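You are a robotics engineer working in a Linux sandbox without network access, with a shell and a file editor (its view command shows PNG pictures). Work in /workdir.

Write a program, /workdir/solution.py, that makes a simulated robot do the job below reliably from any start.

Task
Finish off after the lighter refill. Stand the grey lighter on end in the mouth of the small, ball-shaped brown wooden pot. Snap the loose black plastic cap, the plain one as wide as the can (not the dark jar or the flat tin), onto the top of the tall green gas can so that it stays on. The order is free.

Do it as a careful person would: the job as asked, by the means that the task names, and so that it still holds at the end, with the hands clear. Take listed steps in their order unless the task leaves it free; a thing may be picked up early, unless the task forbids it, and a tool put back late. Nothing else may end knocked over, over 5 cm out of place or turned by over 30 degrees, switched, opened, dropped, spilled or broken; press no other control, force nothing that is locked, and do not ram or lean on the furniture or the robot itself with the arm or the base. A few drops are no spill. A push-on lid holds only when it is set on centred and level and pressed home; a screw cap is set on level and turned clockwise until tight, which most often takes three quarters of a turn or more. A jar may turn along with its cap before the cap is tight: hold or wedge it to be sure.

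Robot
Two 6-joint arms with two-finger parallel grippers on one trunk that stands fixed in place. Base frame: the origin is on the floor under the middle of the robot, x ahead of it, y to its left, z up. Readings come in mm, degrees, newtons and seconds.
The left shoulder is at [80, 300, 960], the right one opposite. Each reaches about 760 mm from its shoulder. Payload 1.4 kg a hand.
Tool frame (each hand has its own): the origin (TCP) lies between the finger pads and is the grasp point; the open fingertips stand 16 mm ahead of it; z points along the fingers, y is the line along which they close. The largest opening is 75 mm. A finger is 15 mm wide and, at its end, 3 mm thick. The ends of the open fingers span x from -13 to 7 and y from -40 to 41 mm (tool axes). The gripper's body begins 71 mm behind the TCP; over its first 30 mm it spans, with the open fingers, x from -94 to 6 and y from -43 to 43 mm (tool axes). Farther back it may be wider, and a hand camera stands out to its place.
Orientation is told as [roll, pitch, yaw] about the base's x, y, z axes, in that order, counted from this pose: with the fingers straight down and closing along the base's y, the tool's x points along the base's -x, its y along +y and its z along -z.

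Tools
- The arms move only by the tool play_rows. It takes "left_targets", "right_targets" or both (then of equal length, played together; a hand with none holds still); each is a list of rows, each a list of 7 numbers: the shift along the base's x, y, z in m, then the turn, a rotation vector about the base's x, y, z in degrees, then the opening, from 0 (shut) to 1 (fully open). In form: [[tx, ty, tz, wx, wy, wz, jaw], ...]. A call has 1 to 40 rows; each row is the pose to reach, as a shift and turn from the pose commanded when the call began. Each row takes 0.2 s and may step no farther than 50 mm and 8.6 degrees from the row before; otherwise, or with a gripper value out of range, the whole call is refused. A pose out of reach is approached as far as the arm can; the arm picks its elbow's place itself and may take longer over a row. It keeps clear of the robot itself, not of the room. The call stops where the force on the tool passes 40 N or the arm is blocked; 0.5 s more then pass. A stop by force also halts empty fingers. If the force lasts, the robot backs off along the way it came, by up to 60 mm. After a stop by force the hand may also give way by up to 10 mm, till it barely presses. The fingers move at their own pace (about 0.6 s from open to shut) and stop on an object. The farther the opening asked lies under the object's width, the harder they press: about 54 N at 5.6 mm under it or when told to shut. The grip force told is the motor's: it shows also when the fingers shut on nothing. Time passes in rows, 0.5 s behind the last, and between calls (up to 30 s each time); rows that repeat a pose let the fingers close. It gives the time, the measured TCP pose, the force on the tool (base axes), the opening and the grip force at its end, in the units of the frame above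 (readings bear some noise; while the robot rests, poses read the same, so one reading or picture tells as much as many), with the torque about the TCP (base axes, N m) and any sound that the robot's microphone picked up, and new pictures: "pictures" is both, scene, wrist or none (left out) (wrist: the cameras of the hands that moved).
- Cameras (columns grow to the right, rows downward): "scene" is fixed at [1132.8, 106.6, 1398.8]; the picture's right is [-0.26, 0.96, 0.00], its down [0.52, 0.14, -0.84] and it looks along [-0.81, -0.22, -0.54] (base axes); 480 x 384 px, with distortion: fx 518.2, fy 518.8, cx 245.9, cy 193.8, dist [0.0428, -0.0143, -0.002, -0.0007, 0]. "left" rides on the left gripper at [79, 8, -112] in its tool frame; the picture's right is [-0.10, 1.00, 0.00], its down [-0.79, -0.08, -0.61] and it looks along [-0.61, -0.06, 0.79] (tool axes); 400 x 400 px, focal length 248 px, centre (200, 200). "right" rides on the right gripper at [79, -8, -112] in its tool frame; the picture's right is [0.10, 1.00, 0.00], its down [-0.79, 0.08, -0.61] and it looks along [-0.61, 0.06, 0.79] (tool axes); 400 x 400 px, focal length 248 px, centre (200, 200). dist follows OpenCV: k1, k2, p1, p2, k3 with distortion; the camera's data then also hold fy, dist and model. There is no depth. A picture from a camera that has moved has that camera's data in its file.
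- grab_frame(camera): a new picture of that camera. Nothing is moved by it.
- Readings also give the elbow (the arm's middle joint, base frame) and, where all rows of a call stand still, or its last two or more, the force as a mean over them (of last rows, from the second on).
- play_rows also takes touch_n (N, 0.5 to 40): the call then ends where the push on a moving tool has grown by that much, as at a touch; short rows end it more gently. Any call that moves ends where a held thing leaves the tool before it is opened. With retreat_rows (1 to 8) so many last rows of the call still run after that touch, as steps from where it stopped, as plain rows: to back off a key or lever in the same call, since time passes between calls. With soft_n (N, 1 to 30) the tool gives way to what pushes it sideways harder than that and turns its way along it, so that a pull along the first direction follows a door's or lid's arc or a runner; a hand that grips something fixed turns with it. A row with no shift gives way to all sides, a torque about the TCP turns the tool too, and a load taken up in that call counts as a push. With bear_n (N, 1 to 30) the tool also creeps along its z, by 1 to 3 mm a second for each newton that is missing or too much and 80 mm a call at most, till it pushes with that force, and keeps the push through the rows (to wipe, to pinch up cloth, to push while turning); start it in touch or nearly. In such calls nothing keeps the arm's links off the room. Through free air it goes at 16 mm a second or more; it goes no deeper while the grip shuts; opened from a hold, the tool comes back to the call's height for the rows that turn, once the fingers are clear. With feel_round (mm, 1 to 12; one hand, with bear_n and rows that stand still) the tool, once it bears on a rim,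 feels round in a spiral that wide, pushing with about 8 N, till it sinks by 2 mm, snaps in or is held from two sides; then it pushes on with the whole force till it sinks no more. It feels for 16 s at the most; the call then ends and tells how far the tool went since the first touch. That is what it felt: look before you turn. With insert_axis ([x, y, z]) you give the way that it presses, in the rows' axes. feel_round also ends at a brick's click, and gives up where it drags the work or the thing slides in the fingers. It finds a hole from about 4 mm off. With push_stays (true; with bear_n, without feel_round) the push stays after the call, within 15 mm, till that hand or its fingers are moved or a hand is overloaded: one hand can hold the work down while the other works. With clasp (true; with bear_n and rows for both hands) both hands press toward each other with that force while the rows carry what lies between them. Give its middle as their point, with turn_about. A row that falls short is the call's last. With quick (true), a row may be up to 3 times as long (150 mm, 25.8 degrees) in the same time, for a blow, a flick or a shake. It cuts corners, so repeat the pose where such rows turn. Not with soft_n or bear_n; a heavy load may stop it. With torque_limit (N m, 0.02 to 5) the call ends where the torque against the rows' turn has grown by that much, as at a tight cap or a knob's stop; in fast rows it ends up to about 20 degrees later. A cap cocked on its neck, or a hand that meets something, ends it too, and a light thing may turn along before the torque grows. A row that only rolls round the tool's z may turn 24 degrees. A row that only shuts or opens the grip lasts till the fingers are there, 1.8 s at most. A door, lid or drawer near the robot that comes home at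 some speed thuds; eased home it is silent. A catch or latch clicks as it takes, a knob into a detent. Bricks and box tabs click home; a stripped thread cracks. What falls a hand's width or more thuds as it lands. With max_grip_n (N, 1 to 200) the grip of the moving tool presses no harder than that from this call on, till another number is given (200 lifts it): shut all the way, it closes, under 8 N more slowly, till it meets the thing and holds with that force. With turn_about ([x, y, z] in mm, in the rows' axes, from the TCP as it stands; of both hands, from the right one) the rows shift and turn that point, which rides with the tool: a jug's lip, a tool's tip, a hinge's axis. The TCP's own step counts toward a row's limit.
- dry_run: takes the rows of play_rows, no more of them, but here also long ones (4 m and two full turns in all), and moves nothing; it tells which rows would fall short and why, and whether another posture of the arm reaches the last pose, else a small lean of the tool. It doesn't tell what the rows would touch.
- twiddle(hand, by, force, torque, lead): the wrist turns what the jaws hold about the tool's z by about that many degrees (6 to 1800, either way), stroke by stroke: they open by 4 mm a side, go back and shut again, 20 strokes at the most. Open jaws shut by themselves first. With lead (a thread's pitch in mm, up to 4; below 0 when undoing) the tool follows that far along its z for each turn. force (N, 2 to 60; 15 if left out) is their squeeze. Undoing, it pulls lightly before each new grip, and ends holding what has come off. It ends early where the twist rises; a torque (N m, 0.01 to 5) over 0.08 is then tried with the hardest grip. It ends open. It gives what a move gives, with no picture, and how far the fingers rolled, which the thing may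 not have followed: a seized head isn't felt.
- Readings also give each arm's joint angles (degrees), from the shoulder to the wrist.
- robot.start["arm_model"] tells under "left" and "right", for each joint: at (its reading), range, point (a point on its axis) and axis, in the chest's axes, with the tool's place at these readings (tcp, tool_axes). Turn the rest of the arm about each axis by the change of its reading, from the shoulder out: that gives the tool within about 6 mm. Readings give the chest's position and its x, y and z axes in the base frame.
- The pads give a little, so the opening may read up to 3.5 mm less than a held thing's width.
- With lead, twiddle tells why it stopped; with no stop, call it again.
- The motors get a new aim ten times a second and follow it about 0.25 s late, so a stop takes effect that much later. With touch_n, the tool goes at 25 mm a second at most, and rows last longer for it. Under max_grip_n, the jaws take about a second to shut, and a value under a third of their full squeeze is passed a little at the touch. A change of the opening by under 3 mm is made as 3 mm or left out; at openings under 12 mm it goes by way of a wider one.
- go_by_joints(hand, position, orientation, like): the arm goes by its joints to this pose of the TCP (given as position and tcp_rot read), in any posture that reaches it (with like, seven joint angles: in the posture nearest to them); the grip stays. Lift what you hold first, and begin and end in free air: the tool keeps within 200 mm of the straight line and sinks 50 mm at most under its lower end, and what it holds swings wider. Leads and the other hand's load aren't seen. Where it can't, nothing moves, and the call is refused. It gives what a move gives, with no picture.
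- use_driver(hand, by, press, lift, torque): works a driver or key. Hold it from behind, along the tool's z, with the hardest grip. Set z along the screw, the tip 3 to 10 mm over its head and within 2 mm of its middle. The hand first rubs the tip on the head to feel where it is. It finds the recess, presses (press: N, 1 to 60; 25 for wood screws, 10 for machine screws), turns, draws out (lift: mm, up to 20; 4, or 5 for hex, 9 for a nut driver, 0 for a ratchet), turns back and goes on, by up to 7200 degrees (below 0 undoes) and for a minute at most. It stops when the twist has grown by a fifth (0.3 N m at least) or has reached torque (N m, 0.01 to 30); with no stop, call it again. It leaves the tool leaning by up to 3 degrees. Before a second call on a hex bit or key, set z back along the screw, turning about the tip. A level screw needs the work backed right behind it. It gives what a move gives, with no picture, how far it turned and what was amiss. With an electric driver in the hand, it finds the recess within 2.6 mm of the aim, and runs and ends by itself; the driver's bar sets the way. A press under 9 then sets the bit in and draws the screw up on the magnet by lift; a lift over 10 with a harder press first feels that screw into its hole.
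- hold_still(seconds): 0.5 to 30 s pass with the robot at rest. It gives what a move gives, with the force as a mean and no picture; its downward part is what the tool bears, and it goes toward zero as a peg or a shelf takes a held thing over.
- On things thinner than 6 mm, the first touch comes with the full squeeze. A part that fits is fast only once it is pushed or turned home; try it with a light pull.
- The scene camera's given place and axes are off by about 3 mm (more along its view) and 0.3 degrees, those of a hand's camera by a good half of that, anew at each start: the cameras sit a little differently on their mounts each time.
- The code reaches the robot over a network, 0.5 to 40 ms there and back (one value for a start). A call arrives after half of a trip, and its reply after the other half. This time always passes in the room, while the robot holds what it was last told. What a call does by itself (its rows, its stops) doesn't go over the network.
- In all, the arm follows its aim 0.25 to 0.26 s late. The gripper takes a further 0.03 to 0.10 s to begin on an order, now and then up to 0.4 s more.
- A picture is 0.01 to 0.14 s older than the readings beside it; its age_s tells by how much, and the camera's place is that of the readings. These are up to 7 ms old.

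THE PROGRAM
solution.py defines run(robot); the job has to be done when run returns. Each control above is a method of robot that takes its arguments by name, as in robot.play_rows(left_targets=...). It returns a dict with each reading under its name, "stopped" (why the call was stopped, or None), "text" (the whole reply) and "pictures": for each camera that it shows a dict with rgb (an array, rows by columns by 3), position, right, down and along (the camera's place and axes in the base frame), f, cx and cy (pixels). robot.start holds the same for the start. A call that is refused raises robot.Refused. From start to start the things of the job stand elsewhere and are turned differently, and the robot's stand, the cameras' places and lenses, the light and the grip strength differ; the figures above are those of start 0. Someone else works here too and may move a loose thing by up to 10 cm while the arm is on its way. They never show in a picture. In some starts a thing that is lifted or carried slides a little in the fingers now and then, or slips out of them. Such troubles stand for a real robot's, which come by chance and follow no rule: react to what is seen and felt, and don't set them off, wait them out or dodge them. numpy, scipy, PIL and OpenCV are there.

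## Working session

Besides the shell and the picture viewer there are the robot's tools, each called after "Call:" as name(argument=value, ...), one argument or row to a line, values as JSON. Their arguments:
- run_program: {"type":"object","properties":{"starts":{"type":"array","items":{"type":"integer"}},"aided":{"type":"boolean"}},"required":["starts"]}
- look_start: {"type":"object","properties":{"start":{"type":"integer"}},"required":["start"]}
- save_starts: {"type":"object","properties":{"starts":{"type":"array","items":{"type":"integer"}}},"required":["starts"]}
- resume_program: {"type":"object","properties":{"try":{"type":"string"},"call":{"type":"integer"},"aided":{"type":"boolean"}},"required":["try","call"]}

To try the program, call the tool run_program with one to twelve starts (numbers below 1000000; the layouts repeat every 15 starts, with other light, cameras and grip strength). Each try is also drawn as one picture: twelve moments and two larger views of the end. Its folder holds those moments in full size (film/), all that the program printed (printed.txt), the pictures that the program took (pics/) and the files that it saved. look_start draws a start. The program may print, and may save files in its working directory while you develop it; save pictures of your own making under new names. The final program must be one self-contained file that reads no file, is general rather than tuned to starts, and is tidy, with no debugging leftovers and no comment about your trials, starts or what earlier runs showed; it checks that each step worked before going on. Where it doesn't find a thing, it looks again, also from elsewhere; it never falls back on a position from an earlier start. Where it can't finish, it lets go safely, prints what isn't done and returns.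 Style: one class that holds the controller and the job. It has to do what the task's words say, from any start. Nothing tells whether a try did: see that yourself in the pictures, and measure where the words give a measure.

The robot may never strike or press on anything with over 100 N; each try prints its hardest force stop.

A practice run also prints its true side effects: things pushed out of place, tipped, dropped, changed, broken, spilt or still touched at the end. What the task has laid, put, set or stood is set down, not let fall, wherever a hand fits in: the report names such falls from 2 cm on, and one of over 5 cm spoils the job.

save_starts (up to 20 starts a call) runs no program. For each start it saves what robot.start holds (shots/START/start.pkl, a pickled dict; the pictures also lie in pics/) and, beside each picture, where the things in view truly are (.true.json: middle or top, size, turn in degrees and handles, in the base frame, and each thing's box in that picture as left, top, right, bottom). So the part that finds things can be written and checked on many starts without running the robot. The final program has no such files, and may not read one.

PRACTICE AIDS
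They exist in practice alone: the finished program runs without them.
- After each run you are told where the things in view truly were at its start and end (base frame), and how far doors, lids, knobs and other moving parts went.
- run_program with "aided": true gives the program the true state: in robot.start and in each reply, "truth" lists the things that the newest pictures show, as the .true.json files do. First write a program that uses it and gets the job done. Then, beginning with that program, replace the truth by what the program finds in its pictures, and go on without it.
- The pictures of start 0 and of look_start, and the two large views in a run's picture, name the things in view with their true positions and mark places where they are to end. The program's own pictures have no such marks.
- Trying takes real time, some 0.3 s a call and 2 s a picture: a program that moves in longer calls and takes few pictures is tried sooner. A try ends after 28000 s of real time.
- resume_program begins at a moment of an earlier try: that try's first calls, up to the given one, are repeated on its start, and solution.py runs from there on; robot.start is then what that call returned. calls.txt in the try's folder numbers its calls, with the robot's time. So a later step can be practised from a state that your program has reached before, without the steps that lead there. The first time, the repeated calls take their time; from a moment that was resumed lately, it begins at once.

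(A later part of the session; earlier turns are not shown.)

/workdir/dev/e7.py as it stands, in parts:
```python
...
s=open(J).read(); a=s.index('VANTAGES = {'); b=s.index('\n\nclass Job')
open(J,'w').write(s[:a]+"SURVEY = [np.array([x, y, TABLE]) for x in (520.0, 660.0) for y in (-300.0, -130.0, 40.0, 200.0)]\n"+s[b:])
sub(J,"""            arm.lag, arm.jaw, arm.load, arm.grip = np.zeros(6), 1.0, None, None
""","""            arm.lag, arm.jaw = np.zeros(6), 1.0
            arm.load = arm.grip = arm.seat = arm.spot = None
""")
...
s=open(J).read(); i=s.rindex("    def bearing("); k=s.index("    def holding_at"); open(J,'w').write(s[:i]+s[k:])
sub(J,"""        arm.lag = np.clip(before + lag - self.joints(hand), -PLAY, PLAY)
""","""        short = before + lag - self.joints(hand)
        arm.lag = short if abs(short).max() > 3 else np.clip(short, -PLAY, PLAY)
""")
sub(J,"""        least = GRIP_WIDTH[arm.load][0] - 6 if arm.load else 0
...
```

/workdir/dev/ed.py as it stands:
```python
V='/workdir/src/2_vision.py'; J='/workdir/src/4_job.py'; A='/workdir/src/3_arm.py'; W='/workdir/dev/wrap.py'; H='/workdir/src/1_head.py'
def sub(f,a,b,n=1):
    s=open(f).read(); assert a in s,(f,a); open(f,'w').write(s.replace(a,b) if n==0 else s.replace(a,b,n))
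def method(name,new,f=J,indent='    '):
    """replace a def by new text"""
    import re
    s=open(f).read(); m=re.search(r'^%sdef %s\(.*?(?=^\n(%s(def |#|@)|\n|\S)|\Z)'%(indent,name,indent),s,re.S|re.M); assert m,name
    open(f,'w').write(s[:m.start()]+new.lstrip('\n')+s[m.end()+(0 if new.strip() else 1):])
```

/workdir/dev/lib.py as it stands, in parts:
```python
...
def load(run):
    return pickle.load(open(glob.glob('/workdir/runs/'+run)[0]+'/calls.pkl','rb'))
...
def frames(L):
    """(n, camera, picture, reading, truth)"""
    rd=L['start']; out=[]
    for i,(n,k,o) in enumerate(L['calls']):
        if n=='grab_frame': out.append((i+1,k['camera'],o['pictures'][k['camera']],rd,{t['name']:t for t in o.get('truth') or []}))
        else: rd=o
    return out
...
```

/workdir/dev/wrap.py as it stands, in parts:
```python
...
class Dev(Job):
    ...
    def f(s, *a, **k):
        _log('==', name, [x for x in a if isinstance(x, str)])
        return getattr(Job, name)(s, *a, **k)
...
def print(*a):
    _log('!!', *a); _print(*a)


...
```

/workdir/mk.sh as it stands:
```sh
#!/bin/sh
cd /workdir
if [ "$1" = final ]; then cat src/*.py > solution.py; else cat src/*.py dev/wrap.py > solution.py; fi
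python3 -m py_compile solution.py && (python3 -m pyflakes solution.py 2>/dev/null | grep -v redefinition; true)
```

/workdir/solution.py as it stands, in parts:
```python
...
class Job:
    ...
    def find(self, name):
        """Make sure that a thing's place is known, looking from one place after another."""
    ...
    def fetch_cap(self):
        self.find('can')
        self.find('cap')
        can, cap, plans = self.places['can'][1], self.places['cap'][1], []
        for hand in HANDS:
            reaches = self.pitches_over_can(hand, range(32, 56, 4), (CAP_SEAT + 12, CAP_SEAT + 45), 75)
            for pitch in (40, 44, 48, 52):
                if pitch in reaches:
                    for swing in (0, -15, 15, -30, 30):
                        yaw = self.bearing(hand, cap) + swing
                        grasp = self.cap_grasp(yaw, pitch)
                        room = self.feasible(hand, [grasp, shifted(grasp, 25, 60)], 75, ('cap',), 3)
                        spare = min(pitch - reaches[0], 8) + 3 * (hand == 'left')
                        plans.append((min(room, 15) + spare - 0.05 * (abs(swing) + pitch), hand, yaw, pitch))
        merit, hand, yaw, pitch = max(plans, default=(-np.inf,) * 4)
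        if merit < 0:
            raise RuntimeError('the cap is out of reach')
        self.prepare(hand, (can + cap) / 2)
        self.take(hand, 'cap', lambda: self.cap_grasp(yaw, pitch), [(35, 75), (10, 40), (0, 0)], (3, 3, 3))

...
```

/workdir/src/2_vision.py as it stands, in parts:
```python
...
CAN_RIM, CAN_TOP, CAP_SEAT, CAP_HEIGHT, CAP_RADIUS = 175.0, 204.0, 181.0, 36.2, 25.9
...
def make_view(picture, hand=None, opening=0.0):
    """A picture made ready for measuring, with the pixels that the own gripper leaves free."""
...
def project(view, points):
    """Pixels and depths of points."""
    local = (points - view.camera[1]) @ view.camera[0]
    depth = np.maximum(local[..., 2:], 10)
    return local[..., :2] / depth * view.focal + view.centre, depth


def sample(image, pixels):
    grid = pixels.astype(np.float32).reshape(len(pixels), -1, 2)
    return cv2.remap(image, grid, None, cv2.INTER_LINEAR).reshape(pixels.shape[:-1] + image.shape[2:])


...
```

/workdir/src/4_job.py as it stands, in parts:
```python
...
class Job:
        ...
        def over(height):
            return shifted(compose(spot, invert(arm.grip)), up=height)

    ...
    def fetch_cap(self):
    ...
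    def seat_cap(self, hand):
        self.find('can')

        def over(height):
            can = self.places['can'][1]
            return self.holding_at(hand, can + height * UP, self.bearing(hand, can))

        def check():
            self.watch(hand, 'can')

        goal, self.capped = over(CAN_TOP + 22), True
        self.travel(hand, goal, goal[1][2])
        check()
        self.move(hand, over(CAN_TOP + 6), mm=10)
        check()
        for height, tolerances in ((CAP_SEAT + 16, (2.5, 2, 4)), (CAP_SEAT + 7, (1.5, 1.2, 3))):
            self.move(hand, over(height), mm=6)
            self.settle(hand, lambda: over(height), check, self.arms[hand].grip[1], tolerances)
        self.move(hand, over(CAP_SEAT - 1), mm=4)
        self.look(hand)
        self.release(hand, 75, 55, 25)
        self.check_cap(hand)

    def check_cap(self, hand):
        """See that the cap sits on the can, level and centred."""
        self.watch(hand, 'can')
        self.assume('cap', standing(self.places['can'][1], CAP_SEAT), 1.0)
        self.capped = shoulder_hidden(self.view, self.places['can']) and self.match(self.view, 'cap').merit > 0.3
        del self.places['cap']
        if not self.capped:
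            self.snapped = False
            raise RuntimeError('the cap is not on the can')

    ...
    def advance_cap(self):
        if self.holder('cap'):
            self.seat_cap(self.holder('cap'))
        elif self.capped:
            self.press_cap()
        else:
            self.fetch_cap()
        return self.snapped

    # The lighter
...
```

Call:
run_program(
  starts=[130651,351737,847933,275005,216899,262175,212511,872512],
)

```text
start 130651: the program ran to its end; ended at 176 s after 107 calls; force stops 0; side effects: none; picture: runs/039_start130651/film.png
truly, at the start (base frame, mm): pocket lighter middle [478.0, 45.0, 768.0], turned -85.0 degrees; small wooden pot middle [586.0, -285.0, 784.0], turned -130.0 degrees; butane can middle [499.0, 113.0, 857.0], turned -75.0 degrees; square file middle [433.0, 267.0, 763.0], turned -65.0 degrees; mechanical pencil middle [499.0, 219.0, 764.0], turned -48.0 degrees; steel micro spatula middle [465.0, 155.0, 762.0], turned 6.0 degrees; stubby screwdriver middle [562.0, 221.0, 770.0], turned 14.0 degrees; ballpoint pen middle [566.0, 215.0, 765.0], turned -94.0 degrees; clipper lever middle [604.0, 291.0, 767.0], turned to -0.0 degrees (shut 0.0, open 360.0); nail clipper middle [605.0, 293.0, 765.0], turned -109.0 degrees; brass spacer middle [618.0, 331.0, 764.0], turned 16.0 degrees; thick filling nozzle middle [450.0, 78.0, 767.0], turned 0.0 degrees; chewing gum pack middle [617.0, 234.0, 764.0], turned -39.0 degrees; splitter lead middle [580.0, 142.0, 764.0]; splitter lead middle [588.0, 138.0, 764.0]; splitter socket middle [552.0, 97.0, 765.0], turned 82.0 degrees
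truly, at the end (base frame, mm): pocket lighter middle [586.0, -285.0, 804.0], turned -86.0 degrees; small wooden pot middle [586.0, -285.0, 784.0], turned -130.0 degrees; butane can middle [499.0, 112.0, 857.0], turned -82.0 degrees; can cap middle [500.0, 113.0, 959.0], turned 2.0 degrees; square file middle [433.0, 267.0, 763.0], turned -65.0 degrees; mechanical pencil middle [499.0, 219.0, 764.0], turned -48.0 degrees; stubby screwdriver middle [562.0, 221.0, 770.0], turned 14.0 degrees; ballpoint pen middle [566.0, 215.0, 765.0], turned -94.0 degrees; clipper lever middle [604.0, 291.0, 767.0], turned to -0.0 degrees (shut 0.0, open 360.0); paper tissue strip middle [481.0, 28.0, 762.0], its own corners [[423.0, -137.0, 760.0], [519.0, -139.0, 760.0], [556.0, 172.0, 775.0], [454.0, 183.0, 768.0]], 100% lying open; splitter lead middle [580.0, 142.0, 764.0]; splitter socket middle [552.0, 97.0, 765.0], turned 82.0 degrees; nail clipper middle [605.0, 293.0, 765.0], turned -109.0 degrees; splitter lead middle [588.0, 138.0, 764.0]; chewing gum pack middle [617.0, 234.0, 764.0], turned -39.0 degrees; splitter socket middle [565.0, 95.0, 765.0], turned 88.0 degrees
truly, parts that move: clipper lever turns from 0 (shut) to 360 (open) degrees: -0 at the start, -0 to -0 on the way, -0 at the end; gas lever slides from 0 (shut) to 3 (open) mm: -0 at the start, -0 to -0 on the way, -0 at the end; spark wheel turns from 0 (shut) to 360 (open) degrees: 0 at the start, 0 to 0 on the way, 0 at the end; torch button slides from 0 (shut) to 2 (open) mm: -0 at the start, -0 to -0 on the way, -0 at the end; valve stem slides from 0 (shut) to 2 (open) mm: -0 at the start, -0 to -0 on the way, -0 at the end
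t 175.9 calls 107 pics 45 cpu 25

start 351737: the program ran to its end; ended at 172 s after 103 calls; force stops 0; side effects: none; picture: runs/039_start351737/film.png
truly, at the start (base frame, mm): pocket lighter middle [478.0, -5.0, 768.0], turned -85.0 degrees; small wooden pot middle [581.0, -265.0, 784.0], turned 71.0 degrees; butane can middle [499.0, 63.0, 857.0], turned -75.0 degrees; square file middle [433.0, 217.0, 763.0], turned -65.0 degrees; mechanical pencil middle [499.0, 169.0, 764.0], turned -48.0 degrees; steel micro spatula middle [465.0, 105.0, 762.0], turned 6.0 degrees; push pin middle [488.0, -47.0, 765.0], turned 76.0 degrees; stubby screwdriver middle [562.0, 171.0, 770.0], turned 14.0 degrees; can cap middle [600.0, -100.0, 778.0], turned 0.0 degrees; ballpoint pen middle [566.0, 165.0, 765.0], turned -94.0 degrees; paper tissue strip middle [480.0, -24.0, 761.0], its own corners [[427.0, -193.0, 760.0], [523.0, -193.0, 760.0], [545.0, 145.0, 771.0], [441.0, 129.0, 763.0]], 100% lying open; clipper lever middle [604.0, 241.0, 767.0], turned to -0.0 degrees (shut 0.0, open 360.0); thick filling nozzle middle [450.0, 28.0, 767.0], turned 0.0 degrees; nail clipper middle [605.0, 243.0, 765.0], turned -109.0 degrees; brass spacer middle [618.0, 281.0, 764.0], turned 16.0 degrees; spark wheel middle [517.0, -4.0, 768.0], turned to 0.0 degrees (shut 0.0, open 360.0)
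truly, at the end (base frame, mm): pocket lighter middle [583.0, -265.0, 804.0], turned -83.0 degrees; small wooden pot middle [581.0, -265.0, 784.0], turned 71.0 degrees; butane can middle [499.0, 62.0, 857.0], turned -75.0 degrees; square file middle [433.0, 217.0, 763.0], turned -65.0 degrees; can cap middle [499.0, 62.0, 959.0], turned -8.0 degrees; mechanical pencil middle [499.0, 169.0, 764.0], turned -48.0 degrees; spark wheel middle [583.0, -268.0, 843.0], turned to 0.0 degrees (shut 0.0, open 360.0); stubby screwdriver middle [562.0, 171.0, 770.0], turned 14.0 degrees; ballpoint pen middle [566.0, 165.0, 765.0], turned -94.0 degrees; thick filling nozzle middle [450.0, 28.0, 767.0], turned -1.0 degrees; push pin middle [488.0, -46.0, 765.0], turned 76.0 degrees; clipper lever middle [604.0, 241.0, 767.0], turned to -0.0 degrees (shut 0.0, open 360.0); nail clipper middle [605.0, 243.0, 765.0], turned -109.0 degrees; paper tissue strip middle [480.0, -24.0, 761.0], its own corners [[427.0, -193.0, 760.0], [522.0, -194.0, 760.0], [546.0, 144.0, 771.0], [442.0, 129.0, 763.0]], 100% lying open; chewing gum pack middle [617.0, 184.0, 764.0], turned -39.0 degrees; splitter lead middle [580.0, 92.0, 764.0]
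truly, parts that move: clipper lever turns from 0 (shut) to 360 (open) degrees: -0 at the start, -0 to -0 on the way, -0 at the end; spark wheel turns from 0 (shut) to 360 (open) degrees: 0 at the start, 0 to 0 on the way, 0 at the end; torch button slides from 0 (shut) to 2 (open) mm: -0 at the start, -0 to -0 on the way, -0 at the end; gas lever slides from 0 (shut) to 3 (open) mm: -0 at the start, -0 to -0 on the way, -0 at the end; valve stem slides from 0 (shut) to 2 (open) mm: -0 at the start, -0 to -0 on the way, -0 at the end; smoked box lid turns from 0 (shut) to 110 (open) degrees: -0 at the start, -0 to -0 on the way, -0 at the end
Setback: the way to the cap is blocked.
t 171.5 calls 103 pics 43 cpu 24

start 847933: the program ran to its end; ended at 161 s after 95 calls; force stops 0; side effects: none; picture: runs/039_start847933/film.png
truly, at the start (base frame, mm): pocket lighter middle [528.0, 95.0, 768.0], turned -85.0 degrees; small wooden pot middle [636.0, -224.0, 784.0], turned 173.0 degrees; butane can middle [549.0, 163.0, 857.0], turned -75.0 degrees; square file middle [483.0, 317.0, 763.0], turned -65.0 degrees; mechanical pencil middle [549.0, 269.0, 764.0], turned -48.0 degrees; stubby screwdriver middle [612.0, 271.0, 770.0], turned 14.0 degrees; thick filling nozzle middle [500.0, 128.0, 767.0], turned 0.0 degrees; ballpoint pen middle [616.0, 265.0, 765.0], turned -94.0 degrees; paper tissue strip middle [530.0, 76.0, 761.0], its own corners [[477.0, -93.0, 760.0], [573.0, -93.0, 760.0], [595.0, 245.0, 771.0], [491.0, 229.0, 763.0]], 100% lying open; splitter lead middle [630.0, 192.0, 764.0]; splitter socket middle [602.0, 147.0, 765.0], turned 82.0 degrees; clipper lever middle [654.0, 341.0, 767.0], turned to -0.0 degrees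 (shut 0.0, open 360.0); nail clipper middle [655.0, 343.0, 765.0], turned -109.0 degrees; splitter lead middle [638.0, 188.0, 764.0]; splitter socket middle [615.0, 145.0, 765.0], turned 88.0 degrees; chewing gum pack middle [667.0, 284.0, 764.0], turned -39.0 degrees
truly, at the end (base frame, mm): pocket lighter middle [635.0, -223.0, 804.0], turned -80.0 degrees; small wooden pot middle [636.0, -224.0, 784.0], turned 173.0 degrees; butane can middle [549.0, 163.0, 857.0], turned -75.0 degrees; can cap middle [549.0, 163.0, 959.0], turned 11.0 degrees; mechanical pencil middle [549.0, 269.0, 764.0], turned -48.0 degrees; spark wheel middle [636.0, -225.0, 843.0], turned to 0.0 degrees (shut 0.0, open 360.0); stubby screwdriver middle [612.0, 271.0, 770.0], turned 14.0 degrees; paper tissue strip middle [530.0, 76.0, 761.0], its own corners [[477.0, -93.0, 760.0], [572.0, -93.0, 760.0], [595.0, 245.0, 771.0], [491.0, 229.0, 763.0]], 100% lying open; ballpoint pen middle [616.0, 265.0, 765.0], turned -94.0 degrees; push pin middle [538.0, 54.0, 765.0], turned 76.0 degrees; splitter socket middle [602.0, 147.0, 765.0], turned 82.0 degrees; splitter lead middle [630.0, 192.0, 764.0]; splitter socket middle [615.0, 145.0, 765.0], turned 88.0 degrees; splitter lead middle [638.0, 188.0, 764.0]; thin gold ring middle [633.0, 168.0, 762.0], turned 19.0 degrees; clipper lever middle [654.0, 341.0, 767.0], turned to -0.0 degrees (shut 0.0, open 360.0)
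truly, parts that move: clipper lever turns from 0 (shut) to 360 (open) degrees: -0 at the start, -0 to -0 on the way, -0 at the end; gas lever slides from 0 (shut) to 3 (open) mm: -0 at the start, -0 to -0 on the way, -0 at the end; spark wheel turns from 0 (shut) to 360 (open) degrees: 0 at the start, 0 to 0 on the way, 0 at the end; valve stem slides from 0 (shut) to 2 (open) mm: -0 at the start, -0 to -0 on the way, -0 at the end
t 160.5 calls 95 pics 40 cpu 23

start 275005: the program ran to its end; ended at 168 s after 100 calls; force stops 0; side effects: none; picture: runs/039_start275005/film.png
truly, at the start (base frame, mm): pocket lighter middle [478.0, 95.0, 768.0], turned -85.0 degrees; small wooden pot middle [570.0, -241.0, 784.0], turned -122.0 degrees; butane can middle [499.0, 163.0, 857.0], turned -75.0 degrees; square file middle [433.0, 317.0, 763.0], turned -65.0 degrees; mechanical pencil middle [499.0, 269.0, 764.0], turned -48.0 degrees; steel micro spatula middle [465.0, 205.0, 762.0], turned 6.0 degrees; stubby screwdriver middle [562.0, 271.0, 770.0], turned 14.0 degrees; ballpoint pen middle [566.0, 265.0, 765.0], turned -94.0 degrees; thick filling nozzle middle [450.0, 128.0, 767.0], turned 0.0 degrees; clipper lever middle [604.0, 341.0, 767.0], turned to -0.0 degrees (shut 0.0, open 360.0); splitter lead middle [580.0, 192.0, 764.0]; nail clipper middle [605.0, 343.0, 765.0], turned -109.0 degrees; splitter socket middle [552.0, 147.0, 765.0], turned 82.0 degrees; chewing gum pack middle [617.0, 284.0, 764.0], turned -39.0 degrees; splitter lead middle [588.0, 188.0, 764.0]; splitter socket middle [565.0, 145.0, 765.0], turned 88.0 degrees
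truly, at the end (base frame, mm): pocket lighter middle [573.0, -241.0, 804.0], turned -78.0 degrees; small wooden pot middle [570.0, -241.0, 784.0], turned -122.0 degrees; butane can middle [499.0, 163.0, 857.0], turned -75.0 degrees; can cap middle [499.0, 163.0, 959.0], turned 12.0 degrees; mechanical pencil middle [499.0, 269.0, 764.0], turned -48.0 degrees; spark wheel middle [574.0, -243.0, 843.0], turned to 0.0 degrees (shut 0.0, open 360.0); stubby screwdriver middle [562.0, 271.0, 770.0], turned 14.0 degrees; ballpoint pen middle [566.0, 265.0, 765.0], turned -94.0 degrees; paper tissue strip middle [480.0, 76.0, 761.0], its own corners [[427.0, -93.0, 760.0], [523.0, -93.0, 760.0], [545.0, 245.0, 771.0], [441.0, 229.0, 763.0]], 100% lying open; splitter socket middle [552.0, 147.0, 765.0], turned 82.0 degrees; splitter lead middle [580.0, 192.0, 764.0]; push pin middle [488.0, 54.0, 765.0], turned 77.0 degrees; splitter socket middle [565.0, 145.0, 765.0], turned 88.0 degrees; splitter lead middle [588.0, 188.0, 764.0]; thin gold ring middle [583.0, 168.0, 762.0], turned 19.0 degrees; clipper lever middle [604.0, 341.0, 767.0], turned to -0.0 degrees (shut 0.0, open 360.0)
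truly, parts that move: clipper lever turns from 0 (shut) to 360 (open) degrees: -0 at the start, -0 to -0 on the way, -0 at the end; gas lever slides from 0 (shut) to 3 (open) mm: -0 at the start, -0 to -0 on the way, -0 at the end; spark wheel turns from 0 (shut) to 360 (open) degrees: 0 at the start, 0 to 0 on the way, 0 at the end; torch button slides from 0 (shut) to 2 (open) mm: -0 at the start, -0 to -0 on the way, -0 at the end; valve stem slides from 0 (shut) to 2 (open) mm: -0 at the start, -0 to -0 on the way, -0 at the end
t 167.5 calls 100 pics 41 cpu 23

start 216899: the program ran to its end; ended at 158 s after 97 calls; force stops 0; side effects: none; picture: runs/039_start216899/film.png
truly, at the start (base frame, mm): pocket lighter middle [478.0, -5.0, 768.0], turned -85.0 degrees; small wooden pot middle [590.0, -236.0, 784.0], turned -103.0 degrees; butane can middle [499.0, 63.0, 857.0], turned -75.0 degrees; square file middle [433.0, 217.0, 763.0], turned -65.0 degrees; mechanical pencil middle [499.0, 169.0, 764.0], turned -48.0 degrees; steel micro spatula middle [465.0, 105.0, 762.0], turned 6.0 degrees; push pin middle [488.0, -47.0, 765.0], turned 76.0 degrees; stubby screwdriver middle [562.0, 171.0, 770.0], turned 14.0 degrees; can cap middle [600.0, -100.0, 778.0], turned 0.0 degrees; ballpoint pen middle [566.0, 165.0, 765.0], turned -94.0 degrees; paper tissue strip middle [480.0, -24.0, 761.0], its own corners [[427.0, -193.0, 760.0], [523.0, -193.0, 760.0], [545.0, 145.0, 771.0], [441.0, 129.0, 763.0]], 100% lying open; clipper lever middle [604.0, 241.0, 767.0], turned to -0.0 degrees (shut 0.0, open 360.0); nail clipper middle [605.0, 243.0, 765.0], turned -109.0 degrees; thick filling nozzle middle [450.0, 28.0, 767.0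], turned 0.0 degrees; brass spacer middle [618.0, 281.0, 764.0], turned 16.0 degrees; chewing gum pack middle [617.0, 184.0, 764.0], turned -39.0 degrees
truly, at the end (base frame, mm): pocket lighter middle [590.0, -238.0, 804.0], turned -79.0 degrees; small wooden pot middle [590.0, -236.0, 784.0], turned -103.0 degrees; butane can middle [498.0, 72.0, 857.0], turned -77.0 degrees; can cap middle [498.0, 72.0, 959.0], turned -11.0 degrees; mechanical pencil middle [499.0, 169.0, 764.0], turned -48.0 degrees; spark wheel middle [591.0, -240.0, 843.0], turned to 0.0 degrees (shut 0.0, open 360.0); gas lever middle [592.0, -246.0, 838.0], slid to -0.0 (shut 0.0, open 3.0); stubby screwdriver middle [562.0, 171.0, 770.0], turned 14.0 degrees; ballpoint pen middle [566.0, 165.0, 765.0], turned -94.0 degrees; push pin middle [489.0, -48.0, 765.0], turned -139.0 degrees; thick filling nozzle middle [452.0, 32.0, 767.0], turned 27.0 degrees; clipper lever middle [604.0, 241.0, 767.0], turned to -0.0 degrees (shut 0.0, open 360.0); nail clipper middle [605.0, 243.0, 765.0], turned -109.0 degrees; brass spacer middle [618.0, 281.0, 764.0], turned 16.0 degrees; paper tissue strip middle [479.0, -21.0, 762.0], its own corners [[426.0, -190.0, 760.0], [522.0, -190.0, 760.0], [544.0, 146.0, 777.0], [441.0, 131.0, 765.0]], 100% lying open; chewing gum pack middle [617.0, 184.0, 764.0], turned -39.0 degrees
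truly, parts that move: clipper lever turns from 0 (shut) to 360 (open) degrees: -0 at the start, -0 to -0 on the way, -0 at the end; torch button slides from 0 (shut) to 2 (open) mm: -0 at the start, -0 to -0 on the way, -0 at the end; valve stem slides from 0 (shut) to 2 (open) mm: -0 at the start, -0 to -0 on the way, -0 at the end; gas lever slides from 0 (shut) to 3 (open) mm: -0 at the start, -0 to -0 on the way, -0 at the end; spark wheel turns from 0 (shut) to 360 (open) degrees: 0 at the start, 0 to 0 on the way, 0 at the end; smoked box lid turns from 0 (shut) to 110 (open) degrees: -0 at the start, -0 to -0 on the way, -0 at the end
t 158.2 calls 97 pics 41 cpu 22

start 262175: the program ran to its end; ended at 155 s after 97 calls; force stops 0; side effects: none; picture: runs/039_start262175/film.png
truly, at the start (base frame, mm): pocket lighter middle [478.0, 45.0, 768.0], turned -85.0 degrees; small wooden pot middle [723.0, -156.0, 784.0], turned -59.0 degrees; butane can middle [499.0, 113.0, 857.0], turned -75.0 degrees; square file middle [433.0, 267.0, 763.0], turned -65.0 degrees; mechanical pencil middle [499.0, 219.0, 764.0], turned -48.0 degrees; steel micro spatula middle [465.0, 155.0, 762.0], turned 6.0 degrees; stubby screwdriver middle [562.0, 221.0, 770.0], turned 14.0 degrees; ballpoint pen middle [566.0, 215.0, 765.0], turned -94.0 degrees; clipper lever middle [604.0, 291.0, 767.0], turned to -0.0 degrees (shut 0.0, open 360.0); nail clipper middle [605.0, 293.0, 765.0], turned -109.0 degrees; brass spacer middle [618.0, 331.0, 764.0], turned 16.0 degrees; chewing gum pack middle [617.0, 234.0, 764.0], turned -39.0 degrees; thick filling nozzle middle [450.0, 78.0, 767.0], turned 0.0 degrees; splitter lead middle [580.0, 142.0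, 764.0]; splitter lead middle [588.0, 138.0, 764.0]; smoked box lid middle [682.0, 311.0, 863.0], turned to -0.0 degrees (shut 0.0, open 110.0)
truly, at the end (base frame, mm): pocket lighter middle [723.0, -155.0, 805.0], turned -74.0 degrees; small wooden pot middle [723.0, -156.0, 784.0], turned -59.0 degrees; butane can middle [514.0, 110.0, 857.0], turned -83.0 degrees; square file middle [433.0, 267.0, 763.0], turned -65.0 degrees; can cap middle [516.0, 109.0, 959.0], turned 2.0 degrees; mechanical pencil middle [499.0, 219.0, 764.0], turned -48.0 degrees; stubby screwdriver middle [562.0, 221.0, 770.0], turned 14.0 degrees; ballpoint pen middle [566.0, 215.0, 765.0], turned -94.0 degrees; clipper lever middle [604.0, 291.0, 767.0], turned to -0.0 degrees (shut 0.0, open 360.0); nail clipper middle [605.0, 293.0, 765.0], turned -109.0 degrees; splitter lead middle [580.0, 142.0, 764.0]; splitter socket middle [552.0, 97.0, 765.0], turned 82.0 degrees; paper tissue strip middle [478.0, 28.0, 764.0], its own corners [[426.0, -139.0, 760.0], [521.0, -137.0, 760.0], [553.0, 173.0, 765.0], [449.0, 179.0, 778.0]], 99% lying open; chewing gum pack middle [617.0, 234.0, 764.0], turned -39.0 degrees; splitter lead middle [588.0, 138.0, 764.0]; splitter socket middle [565.0, 95.0, 765.0], turned 88.0 degrees
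truly, parts that move: clipper lever turns from 0 (shut) to 360 (open) degrees: -0 at the start, -0 to -0 on the way, -0 at the end; smoked box lid turns from 0 (shut) to 110 (open) degrees: -0 at the start, -0 to -0 on the way, -0 at the end; valve stem slides from 0 (shut) to 2 (open) mm: -0 at the start, -0 to -0 on the way, -0 at the end; gas lever slides from 0 (shut) to 3 (open) mm: -0 at the start, -0 to -0 on the way, -0 at the end; torch button slides from 0 (shut) to 2 (open) mm: -0 at the start, -0 to -0 on the way, -0 at the end; upper ear cup turns from 0 (shut) to 60 (open) degrees: -0 at the start, -0 to -0 on the way, -0 at the end
t 154.9 calls 97 pics 41 cpu 21

start 212511: the program ran to its end; ended at 159 s after 95 calls; force stops 0; side effects: none; picture: runs/039_start212511/film.png
truly, at the start (base frame, mm): pocket lighter middle [478.0, 45.0, 768.0], turned -85.0 degrees; small wooden pot middle [681.0, -198.0, 784.0], turned 80.0 degrees; butane can middle [499.0, 113.0, 857.0], turned -75.0 degrees; square file middle [433.0, 267.0, 763.0], turned -65.0 degrees; mechanical pencil middle [499.0, 219.0, 764.0], turned -48.0 degrees; steel micro spatula middle [465.0, 155.0, 762.0], turned 6.0 degrees; stubby screwdriver middle [562.0, 221.0, 770.0], turned 14.0 degrees; ballpoint pen middle [566.0, 215.0, 765.0], turned -94.0 degrees; clipper lever middle [604.0, 291.0, 767.0], turned to -0.0 degrees (shut 0.0, open 360.0); nail clipper middle [605.0, 293.0, 765.0], turned -109.0 degrees; brass spacer middle [618.0, 331.0, 764.0], turned 16.0 degrees; thick filling nozzle middle [450.0, 78.0, 767.0], turned 0.0 degrees; chewing gum pack middle [617.0, 234.0, 764.0], turned -39.0 degrees; splitter lead middle [580.0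, 142.0, 764.0]; splitter lead middle [588.0, 138.0, 764.0]; smoked box lid middle [682.0, 311.0, 863.0], turned to -0.0 degrees (shut 0.0, open 110.0)
truly, at the end (base frame, mm): pocket lighter middle [682.0, -198.0, 804.0], turned -76.0 degrees; small wooden pot middle [681.0, -198.0, 784.0], turned 80.0 degrees; butane can middle [500.0, 113.0, 857.0], turned -75.0 degrees; can cap middle [500.0, 113.0, 959.0], turned 10.0 degrees; stubby screwdriver middle [562.0, 221.0, 770.0], turned 14.0 degrees; ballpoint pen middle [566.0, 215.0, 765.0], turned -94.0 degrees; clipper lever middle [604.0, 291.0, 767.0], turned to -0.0 degrees (shut 0.0, open 360.0); splitter lead middle [580.0, 142.0, 764.0]; nail clipper middle [605.0, 293.0, 765.0], turned -109.0 degrees; splitter socket middle [552.0, 97.0, 765.0], turned 82.0 degrees; paper tissue strip middle [480.0, 26.0, 761.0], its own corners [[427.0, -143.0, 760.0], [523.0, -143.0, 760.0], [545.0, 195.0, 771.0], [441.0, 180.0, 763.0]], 100% lying open; splitter lead middle [588.0, 138.0, 764.0]; chewing gum pack middle [617.0, 234.0, 764.0], turned -39.0 degrees; splitter socket middle [565.0, 95.0, 765.0], turned 88.0 degrees; thin gold ring middle [583.0, 118.0, 762.0], turned 19.0 degrees; brass spacer middle [618.0, 331.0, 764.0], turned 16.0 degrees
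truly, parts that move: clipper lever turns from 0 (shut) to 360 (open) degrees: -0 at the start, -0 to -0 on the way, -0 at the end; smoked box lid turns from 0 (shut) to 110 (open) degrees: -0 at the start, -0 to -0 on the way, -0 at the end; gas lever slides from 0 (shut) to 3 (open) mm: -0 at the start, -0 to 0.2 on the way, -0 at the end; spark wheel turns from 0 (shut) to 360 (open) degrees: 0 at the start, 0 to 0 on the way, 0 at the end; valve stem slides from 0 (shut) to 2 (open) mm: -0 at the start, -0 to -0 on the way, -0 at the end; torch button slides from 0 (shut) to 2 (open) mm: -0 at the start, -0 to -0 on the way, -0 at the end; upper ear cup turns from 0 (shut) to 60 (open) degrees: -0 at the start, -0 to -0 on the way, -0 at the end
t 159.4 calls 95 pics 40 cpu 22

start 872512: the program ran to its end; ended at 165 s after 98 calls; force stops 0; side effects: none; picture: runs/039_start872512/film.png
truly, at the start (base frame, mm): pocket lighter middle [478.0, 45.0, 768.0], turned -85.0 degrees; small wooden pot middle [647.0, -277.0, 784.0], turned -46.0 degrees; butane can middle [499.0, 113.0, 857.0], turned -75.0 degrees; square file middle [433.0, 267.0, 763.0], turned -65.0 degrees; mechanical pencil middle [499.0, 219.0, 764.0], turned -48.0 degrees; steel micro spatula middle [465.0, 155.0, 762.0], turned 6.0 degrees; stubby screwdriver middle [562.0, 221.0, 770.0], turned 14.0 degrees; ballpoint pen middle [566.0, 215.0, 765.0], turned -94.0 degrees; clipper lever middle [604.0, 291.0, 767.0], turned to -0.0 degrees (shut 0.0, open 360.0); nail clipper middle [605.0, 293.0, 765.0], turned -109.0 degrees; brass spacer middle [618.0, 331.0, 764.0], turned 16.0 degrees; thick filling nozzle middle [450.0, 78.0, 767.0], turned 0.0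 degrees; chewing gum pack middle [617.0, 234.0, 764.0], turned -39.0 degrees; splitter lead middle [580.0, 142.0, 764.0]; splitter lead middle [588.0, 138.0, 764.0]; splitter socket middle [552.0, 97.0, 765.0], turned 82.0 degrees
truly, at the end (base frame, mm): pocket lighter middle [648.0, -277.0, 804.0], turned -85.0 degrees; small wooden pot middle [647.0, -277.0, 784.0], turned -46.0 degrees; butane can middle [499.0, 113.0, 857.0], turned -75.0 degrees; can cap middle [499.0, 112.0, 959.0], turned 13.0 degrees; mechanical pencil middle [499.0, 219.0, 764.0], turned -48.0 degrees; stubby screwdriver middle [562.0, 221.0, 770.0], turned 14.0 degrees; ballpoint pen middle [566.0, 215.0, 765.0], turned -94.0 degrees; spark wheel middle [648.0, -279.0, 843.0], turned to 0.0 degrees (shut 0.0, open 360.0); clipper lever middle [604.0, 291.0, 767.0], turned to -0.0 degrees (shut 0.0, open 360.0); nail clipper middle [605.0, 293.0, 765.0], turned -109.0 degrees; splitter lead middle [580.0, 142.0, 764.0]; splitter socket middle [552.0, 97.0, 765.0], turned 82.0 degrees; paper tissue strip middle [480.0, 26.0, 761.0], its own corners [[427.0, -143.0, 760.0], [523.0, -143.0, 760.0], [545.0, 195.0, 771.0], [441.0, 179.0, 763.0]], 100% lying open; splitter lead middle [588.0, 138.0, 764.0]; chewing gum pack middle [617.0, 234.0, 764.0], turned -39.0 degrees; splitter socket middle [565.0, 95.0, 765.0], turned 88.0 degrees
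truly, parts that move: clipper lever turns from 0 (shut) to 360 (open) degrees: -0 at the start, -0 to -0 on the way, -0 at the end; gas lever slides from 0 (shut) to 3 (open) mm: -0 at the start, -0 to -0 on the way, -0 at the end; spark wheel turns from 0 (shut) to 360 (open) degrees: 0 at the start, 0 to 0 on the way, 0 at the end; valve stem slides from 0 (shut) to 2 (open) mm: -0 at the start, -0 to -0 on the way, -0 at the end; torch button slides from 0 (shut) to 2 (open) mm: -0 at the start, -0 to -0 on the way, -0 at the end
t 164.9 calls 98 pics 41 cpu 22
```

```bash
cd /workdir; cat dev/mkt.py
```

```text
"""mkt.py run "[(gap_extra,[N,...]),...]" : tap experiment to resume just before the tap; prints the call to resume at"""
import sys,pickle,numpy as np
L=pickle.load(open(f'/workdir/runs/{sys.argv[1]}/calls.pkl','rb'))
i,k=next((i,k) for i,(n,k,o) in enumerate(L['calls']) if k.get('quick'))
rows=np.array(k['left_targets']); print('resume at',i); print(rows.round(3))
per=(rows[1]-rows[0])/9; base=rows[1]-15*per
open('/workdir/solution.py','w').write(f'''
import numpy as np
PER=np.array({per.tolist()}); BASE=np.array({base.tolist()}); PLAN={sys.argv[2]}
def run(robot):
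    def truth():
        T={{t['name']:t for t in robot.grab_frame(camera='scene')['truth']}}
        return np.array(T['paper tissue strip']['own_corners'])[:,:2],np.array(T['butane can']['centre'][:2]),T['butane can']['yaw']
    a=truth(); out=[]; up=np.array([0,0,.001,0,0,0,0])
    for gap,forces in PLAN:
        if gap: robot.play_rows(left_targets=[(up*gap).tolist()]*2)
        o=robot.play_rows(left_targets=[(BASE+PER*f-up*gap).tolist() for f in forces]+[(up*0).tolist(),(up*(12-gap)).tolist(),(up*(12-gap)).tolist()],quick=True)
        s=('SNAP' if 'snap' in str(o.get('heard')) else '')+(' STOP' if o['stopped'] else '')
        if o['stopped']: out.append(f'{{gap}}{{forces}} {{s}}'); break
        robot.play_rows(left_targets=[(up*-6).tolist(),(up*-12).tolist(),(up*-12).tolist()])
        b=truth(); out.append(f'{{gap}}{{forces}} c{{np.linalg.norm(a[0]-b[0],axis=1).max():.0f}}/{{np.linalg.norm(a[1]-b[1]):.0f}}/{{b[2]-a[2]:.0f}} {{s}}'); a=b
    print('; '.join(out))
''')
```

```bash
cd /workdir/dev; cat > tp.py <<'E'
from lib import *
import os,re
R=[]
for a in sorted(os.listdir('/workdir/runs')):
    if a[:3] not in sys.argv[1:]: continue
    L=load(a); i=next((i for i,(n,k,o) in enumerate(L['calls']) if k.get('quick')),None)
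    if i is None or 'left_targets' not in L['calls'][i][1]: continue
    pre=[o for n,k,o in L['calls'][:i] if n!='grab_frame'][-1]; post=L['calls'][i][2]
    fr=frames(L); sc=[f[2]['rgb'].astype(float) for f in fr if f[1]=='scene']
    log=open(f'/workdir/runs/{a}/log.txt').read()
    at=[(int(m.group(1)),np.array(eval(m.group(2)))) for m in re.finditer(r'\[(\d+) \w+\] \w+ can ok .* at (\[.*?\])',log)]
    b=[p for n,p in at if n<=i][-1]
    # tissue change between the first and last scene pictures
    v=make_view([f[2] for f in fr if f[1]=='scene'][0]); g=np.stack(np.meshgrid(np.arange(-40,45,3.),np.arange(20,75,3.)),2).reshape(-1,2)
    px=project(v,np.c_[g+b[:2],np.full(len(g),763)])[0]
    A,B=[np.log(sample(cv2.GaussianBlur(s.astype(np.float32),(0,0),1),px).mean(1)+5) for s in (sc[0],sc[-1])]
    d=(A-B); rows=np.array(L['calls'][i][1]['left_targets'])
    R.append((round(float(np.percentile(abs(d-np.median(d)),90)),3),a[4:],b[:2].round().tolist(),pre['left_force'],pre['left_joint angles'][3],pre['left_tcp_rot'][1],(np.array(post['left_position'])-pre['left_position']).round(1).tolist()))
for r in sorted(R): print(*r)
E
OMP_NUM_THREADS=1 python3 tp.py 029 034 036 039
```

```text
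0.017 start489254 [500.0, 67.0] [6.6, -2.8, 2.5] 47.2 -27.8 [-0.5, -2.1, 12.7]
0.018 start778817 [513.0, 66.0] [9.6, -4.9, 4.8] 43.8 -24.4 [1.7, 2.1, 9.8]
0.026 start882178 [542.0, 162.0] [6.7, -1.8, 3.2] 48.9 -28.9 [0.4, -1.0, 7.9]
0.027 start275005 [494.0, 159.0] [5.8, -1.7, 3.0] 56.1 -21.3 [-0.2, 0.9, 9.0]
0.028 start847933 [540.0, 160.0] [4.2, -2.5, 1.2] 50.8 -29.2 [-1.4, 0.0, 9.0]
0.031 start351737 [510.0, 67.0] [6.0, -2.5, 1.6] 44.8 -24.5 [0.3, 0.4, 6.6]
0.033 start58213 [540.0, 160.0] [1.9, -0.9, 0.1] 50.6 -29.5 [-0.7, 1.0, 8.0]
0.047 start509370 [540.0, 111.0] [7.6, -2.8, 3.8] 48.1 -31.5 [-2.2, -1.1, 9.2]
0.05 start310445 [499.0, 114.0] [5.4, -2.1, 2.6] 60.4 -29.5 [1.5, -1.9, 11.9]
0.052 start776843 [500.0, 116.0] [0.4, 0.4, -0.6] 58.3 -26.5 [-1.7, 0.8, 6.1]
0.055 start989226 [492.0, 117.0] [5.9, -2.5, 3.0] 51.3 -24.0 [-2.8, 3.4, 4.6]
0.056 start883387 [502.0, 112.0] [6.0, -1.8, 2.7] 54.2 -25.0 [0.6, 0.2, 7.3]
0.057 start724985 [498.0, 114.0] [6.5, -3.3, 1.6] 58.2 -28.6 [0.3, 2.2, 8.4]
0.058 start120001 [499.0, 113.0] [6.0, -2.2, 2.4] 53.2 -23.7 [-0.6, -0.7, 11.7]
0.059 start834814 [500.0, 115.0] [3.0, -1.6, 2.0] 56.2 -25.2 [-0.5, -0.3, 13.9]
0.059 start872512 [499.0, 113.0] [6.6, -3.3, 3.2] 55.0 -25.3 [-1.4, 0.6, 7.3]
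0.065 start456787 [502.0, 116.0] [4.8, -2.8, 2.3] 55.0 -25.0 [-1.1, 1.6, 10.9]
0.065 start556796 [494.0, 110.0] [6.3, -2.3, 2.8] 55.3 -23.9 [-0.1, -0.8, 9.7]
0.066 start376953 [497.0, 115.0] [5.9, -1.3, 1.4] 57.3 -27.0 [-2.0, -0.8, 12.6]
0.069 start734512 [502.0, 115.0] [5.9, -2.9, 2.1] 53.2 -25.0 [-1.5, 0.9, 4.1]
0.072 start642094 [500.0, 114.0] [3.1, -0.2, 0.3] 56.0 -25.4 [-0.6, -1.0, 9.8]
0.075 start203967 [494.0, 115.0] [6.5, -3.8, 3.4] 53.1 -25.8 [0.8, 1.1, 14.0]
0.079 start684699 [492.0, 114.0] [5.8, -4.1, 2.4] 48.0 -22.3 [-0.3, -0.8, 12.2]
0.081 start999998 [502.0, 117.0] [5.9, -2.6, 1.5] 60.3 -26.9 [1.7, 2.4, 10.1]
0.093 start91283 [501.0, 113.0] [6.0, -3.0, 3.0] 59.3 -27.2 [-0.3, -0.5, 7.7]
0.098 start268846 [498.0, 110.0] [8.2, -5.0, 3.3] 56.2 -24.7 [0.1, 0.8, 8.8]
0.115 start31422 [495.0, 115.0] [7.6, -3.6, 3.6] 50.2 -25.0 [-0.4, 0.3, 7.4]
0.16 start654150 [539.0, 111.0] [4.2, -1.4, 2.1] 49.1 -31.9 [0.1, -0.4, 7.4]
0.172 start877350 [545.0, 110.0] [5.2, -2.6, 1.7] 48.6 -32.3 [-1.3, 0.3, 10.2]
0.234 start130651 [499.0, 111.0] [5.3, -3.8, 1.4] 53.7 -23.3 [-0.3, 1.8, 6.5]
0.247 start47109 [496.0, 113.0] [5.7, -1.7, 2.9] 48.1 -22.3 [-0.5, -1.1, 9.7]
0.26 start268846 [499.0, 111.0] [6.7, -2.9, 2.4] 56.6 -24.4 [0.1, 0.0, 6.9]
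0.28 start968125 [493.0, 159.0] [6.5, -1.6, 2.7] 55.3 -20.6 [-0.8, -0.2, 6.7]
0.297 start216899 [497.0, 66.0] [5.4, -3.1, 2.3] 50.5 -28.1 [0.2, -0.6, 10.1]
0.329 start376953 [497.0, 115.0] [5.7, -2.2, 2.4] 57.7 -26.6 [0.6, 0.3, 11.1]
0.338 start130651 [508.0, 100.0] [10.0, -4.2, 4.7] 46.8 -23.8 [-2.3, -0.2, 4.3]
0.388 start351737 [510.0, 66.0] [1.5, -1.7, 0.4] 45.9 -24.7 [1.0, 0.6, 10.5]
0.427 start515156 [494.0, 108.0] [6.1, -3.2, 2.5] 54.8 -23.8 [-0.2, 0.3, 10.2]
0.495 start262175 [498.0, 115.0] [4.5, -3.0, 2.3] 58.5 -29.3 [-2.3, 0.2, 13.8]
0.771 start212511 [495.0, 113.0] [5.9, -2.7, 2.8] 47.6 -23.4 [0.3, -0.4, 6.5]
```

```bash
cd /workdir; python3 - <<'E'
import sys; sys.path.insert(0,'/workdir/dev')
from ed import *
sub(J,"        goal, self.capped = over(CAN_TOP + 22), True\n","        goal, self.capped, self.snapped = over(CAN_TOP + 22), True, False\n")
sub(J,"            self.fetch_cap()\n        return self.snapped\n","            self.fetch_cap()\n        return self.capped and self.snapped\n")
sub(J,"""        if not self.capped:
            self.snapped = False
            raise""","""        if not self.capped:
            raise""")
E
./mk.sh; rm -rf keep/src_039; cp -r src keep/src_039
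cat dev/mkf.py; cat dev/fault.py
```

```text
"""mkf.py "{start: [fault, ...]}" : build solution.py with injected faults"""
import sys,pickle,glob
F=eval(sys.argv[1]); T=[(pickle.load(open(f'/workdir/shots/{s}/start.pkl','rb'))['pictures']['scene']['position'].tolist(),F.get(s,[])) for s in range(15)]
open('/workdir/solution.py','w').write(''.join(open(f).read() for f in sorted(glob.glob('/workdir/src/*.py')))+open('/workdir/dev/wrap.py').read()+f'\n_FAULTS={T}\n'+open('/workdir/dev/fault.py').read())


# ---- dev fault injection (aided runs only). _FAULTS is put in front by mkf.py
_STAGE = dict(name=None, seen={}, n=0)
def _stage(name):
    g = getattr(Dev, name)
    def f(s, *a, **k):
        _STAGE['seen'][name] = _STAGE['seen'].get(name, 0) + 1
        _STAGE.update(name=name + str(_STAGE['seen'][name]), n=0)
        return g(s, *a, **k)
    setattr(Dev, name, f)
for _n in 'fetch_cap seat_cap press_cap fetch_lighter lay_lighter stand_lighter'.split(): _stage(_n)
_JOB = [None]
_init = Dev.__init__
def _init2(s, robot):
    _JOB[0] = s; _init(s, robot)
    key = np.array(robot.start['pictures']['scene']['position'])
    s.faults = list(min(_FAULTS, key=lambda f: np.linalg.norm(key - f[0]))[1])
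Dev.__init__ = _init2
def _play(s, **k):
    play = _Rob.__getattr__(s, 'play_rows'); job = _JOB[0]
    h = 'left' if 'left_targets' in k else 'right'; key = h + '_targets'; rows = k[key]; arm = job.arms[h]
    if arm.load or not _STAGE['name'] or not _STAGE['name'].startswith('fetch') or any(f[0] == 'shift' for f in job.faults): _STAGE['n'] += 1
    for f in list(job.faults):
        if f[1] == _STAGE['name'] and f[2] == _STAGE['n']:
            job.faults.remove(f); _log('!! FAULT', f)
            if f[0] == 'drop':
                o = play(**{key: rows[:max(1, int(len(rows) * f[3]))]})
                play(**{key: [[0] * 6 + [min(1, (o[h + '_grip_width'] + 10) / 75)]] * 3})
                o = dict(play(**{key: [[0] * 7] * 2})); o['stopped'] = 'the held thing left the tool'
                return o
            if f[0] == 'slide':
                m = on_axis(arm.seat, 0); R = turn([0, f[3][0], 0])
                arm.grip = arm.seat = R @ arm.seat[0], PAD + R @ (m - PAD) + [f[3][1], 0, f[3][2]]
            if f[0] == 'shift':
                job.places[f[3]] = nudge(job.places[f[3]], np.r_[0, 0, f[4][2], f[4][0], f[4][1], 0])
    return play(**k)
_Rob.play_rows = _play
```

```bash
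cd /workdir; python3 - <<'E'
import sys; sys.path.insert(0,'/workdir/dev')
from ed import *
sub(J,"""        self.find('can')
        self.find('cap')
""","""        self.find('can')
        try:
            self.find('cap')
        except RuntimeError:
            self.capped = True  # it may be on the can after all
            raise
""")
E
python3 dev/mkf.py "{10:[('shift','fetch_lighter1',4,'lighter',(25,-45,25)),('shift','stand_lighter1',1,'pot',(-60,50,0)),('shift','fetch_cap1',3,'cap',(-30,50,0)),('shift','seat_cap1',1,'can',(30,-50,0))],11:[('shift','press_cap1',1,'can',(-20,40,0)),('shift','fetch_lighter2',1,'lighter',(12,10,10)),('shift','fetch_cap1',3,'cap',(12,10,0)),('shift','stand_lighter1',1,'pot',(-14,9,0)),('shift','seat_cap1',1,'can',(-10,-12,0))]}"; python3 -c "import ast;ast.parse(open('/workdir/solution.py').read())"
```

```text
(no output)
```

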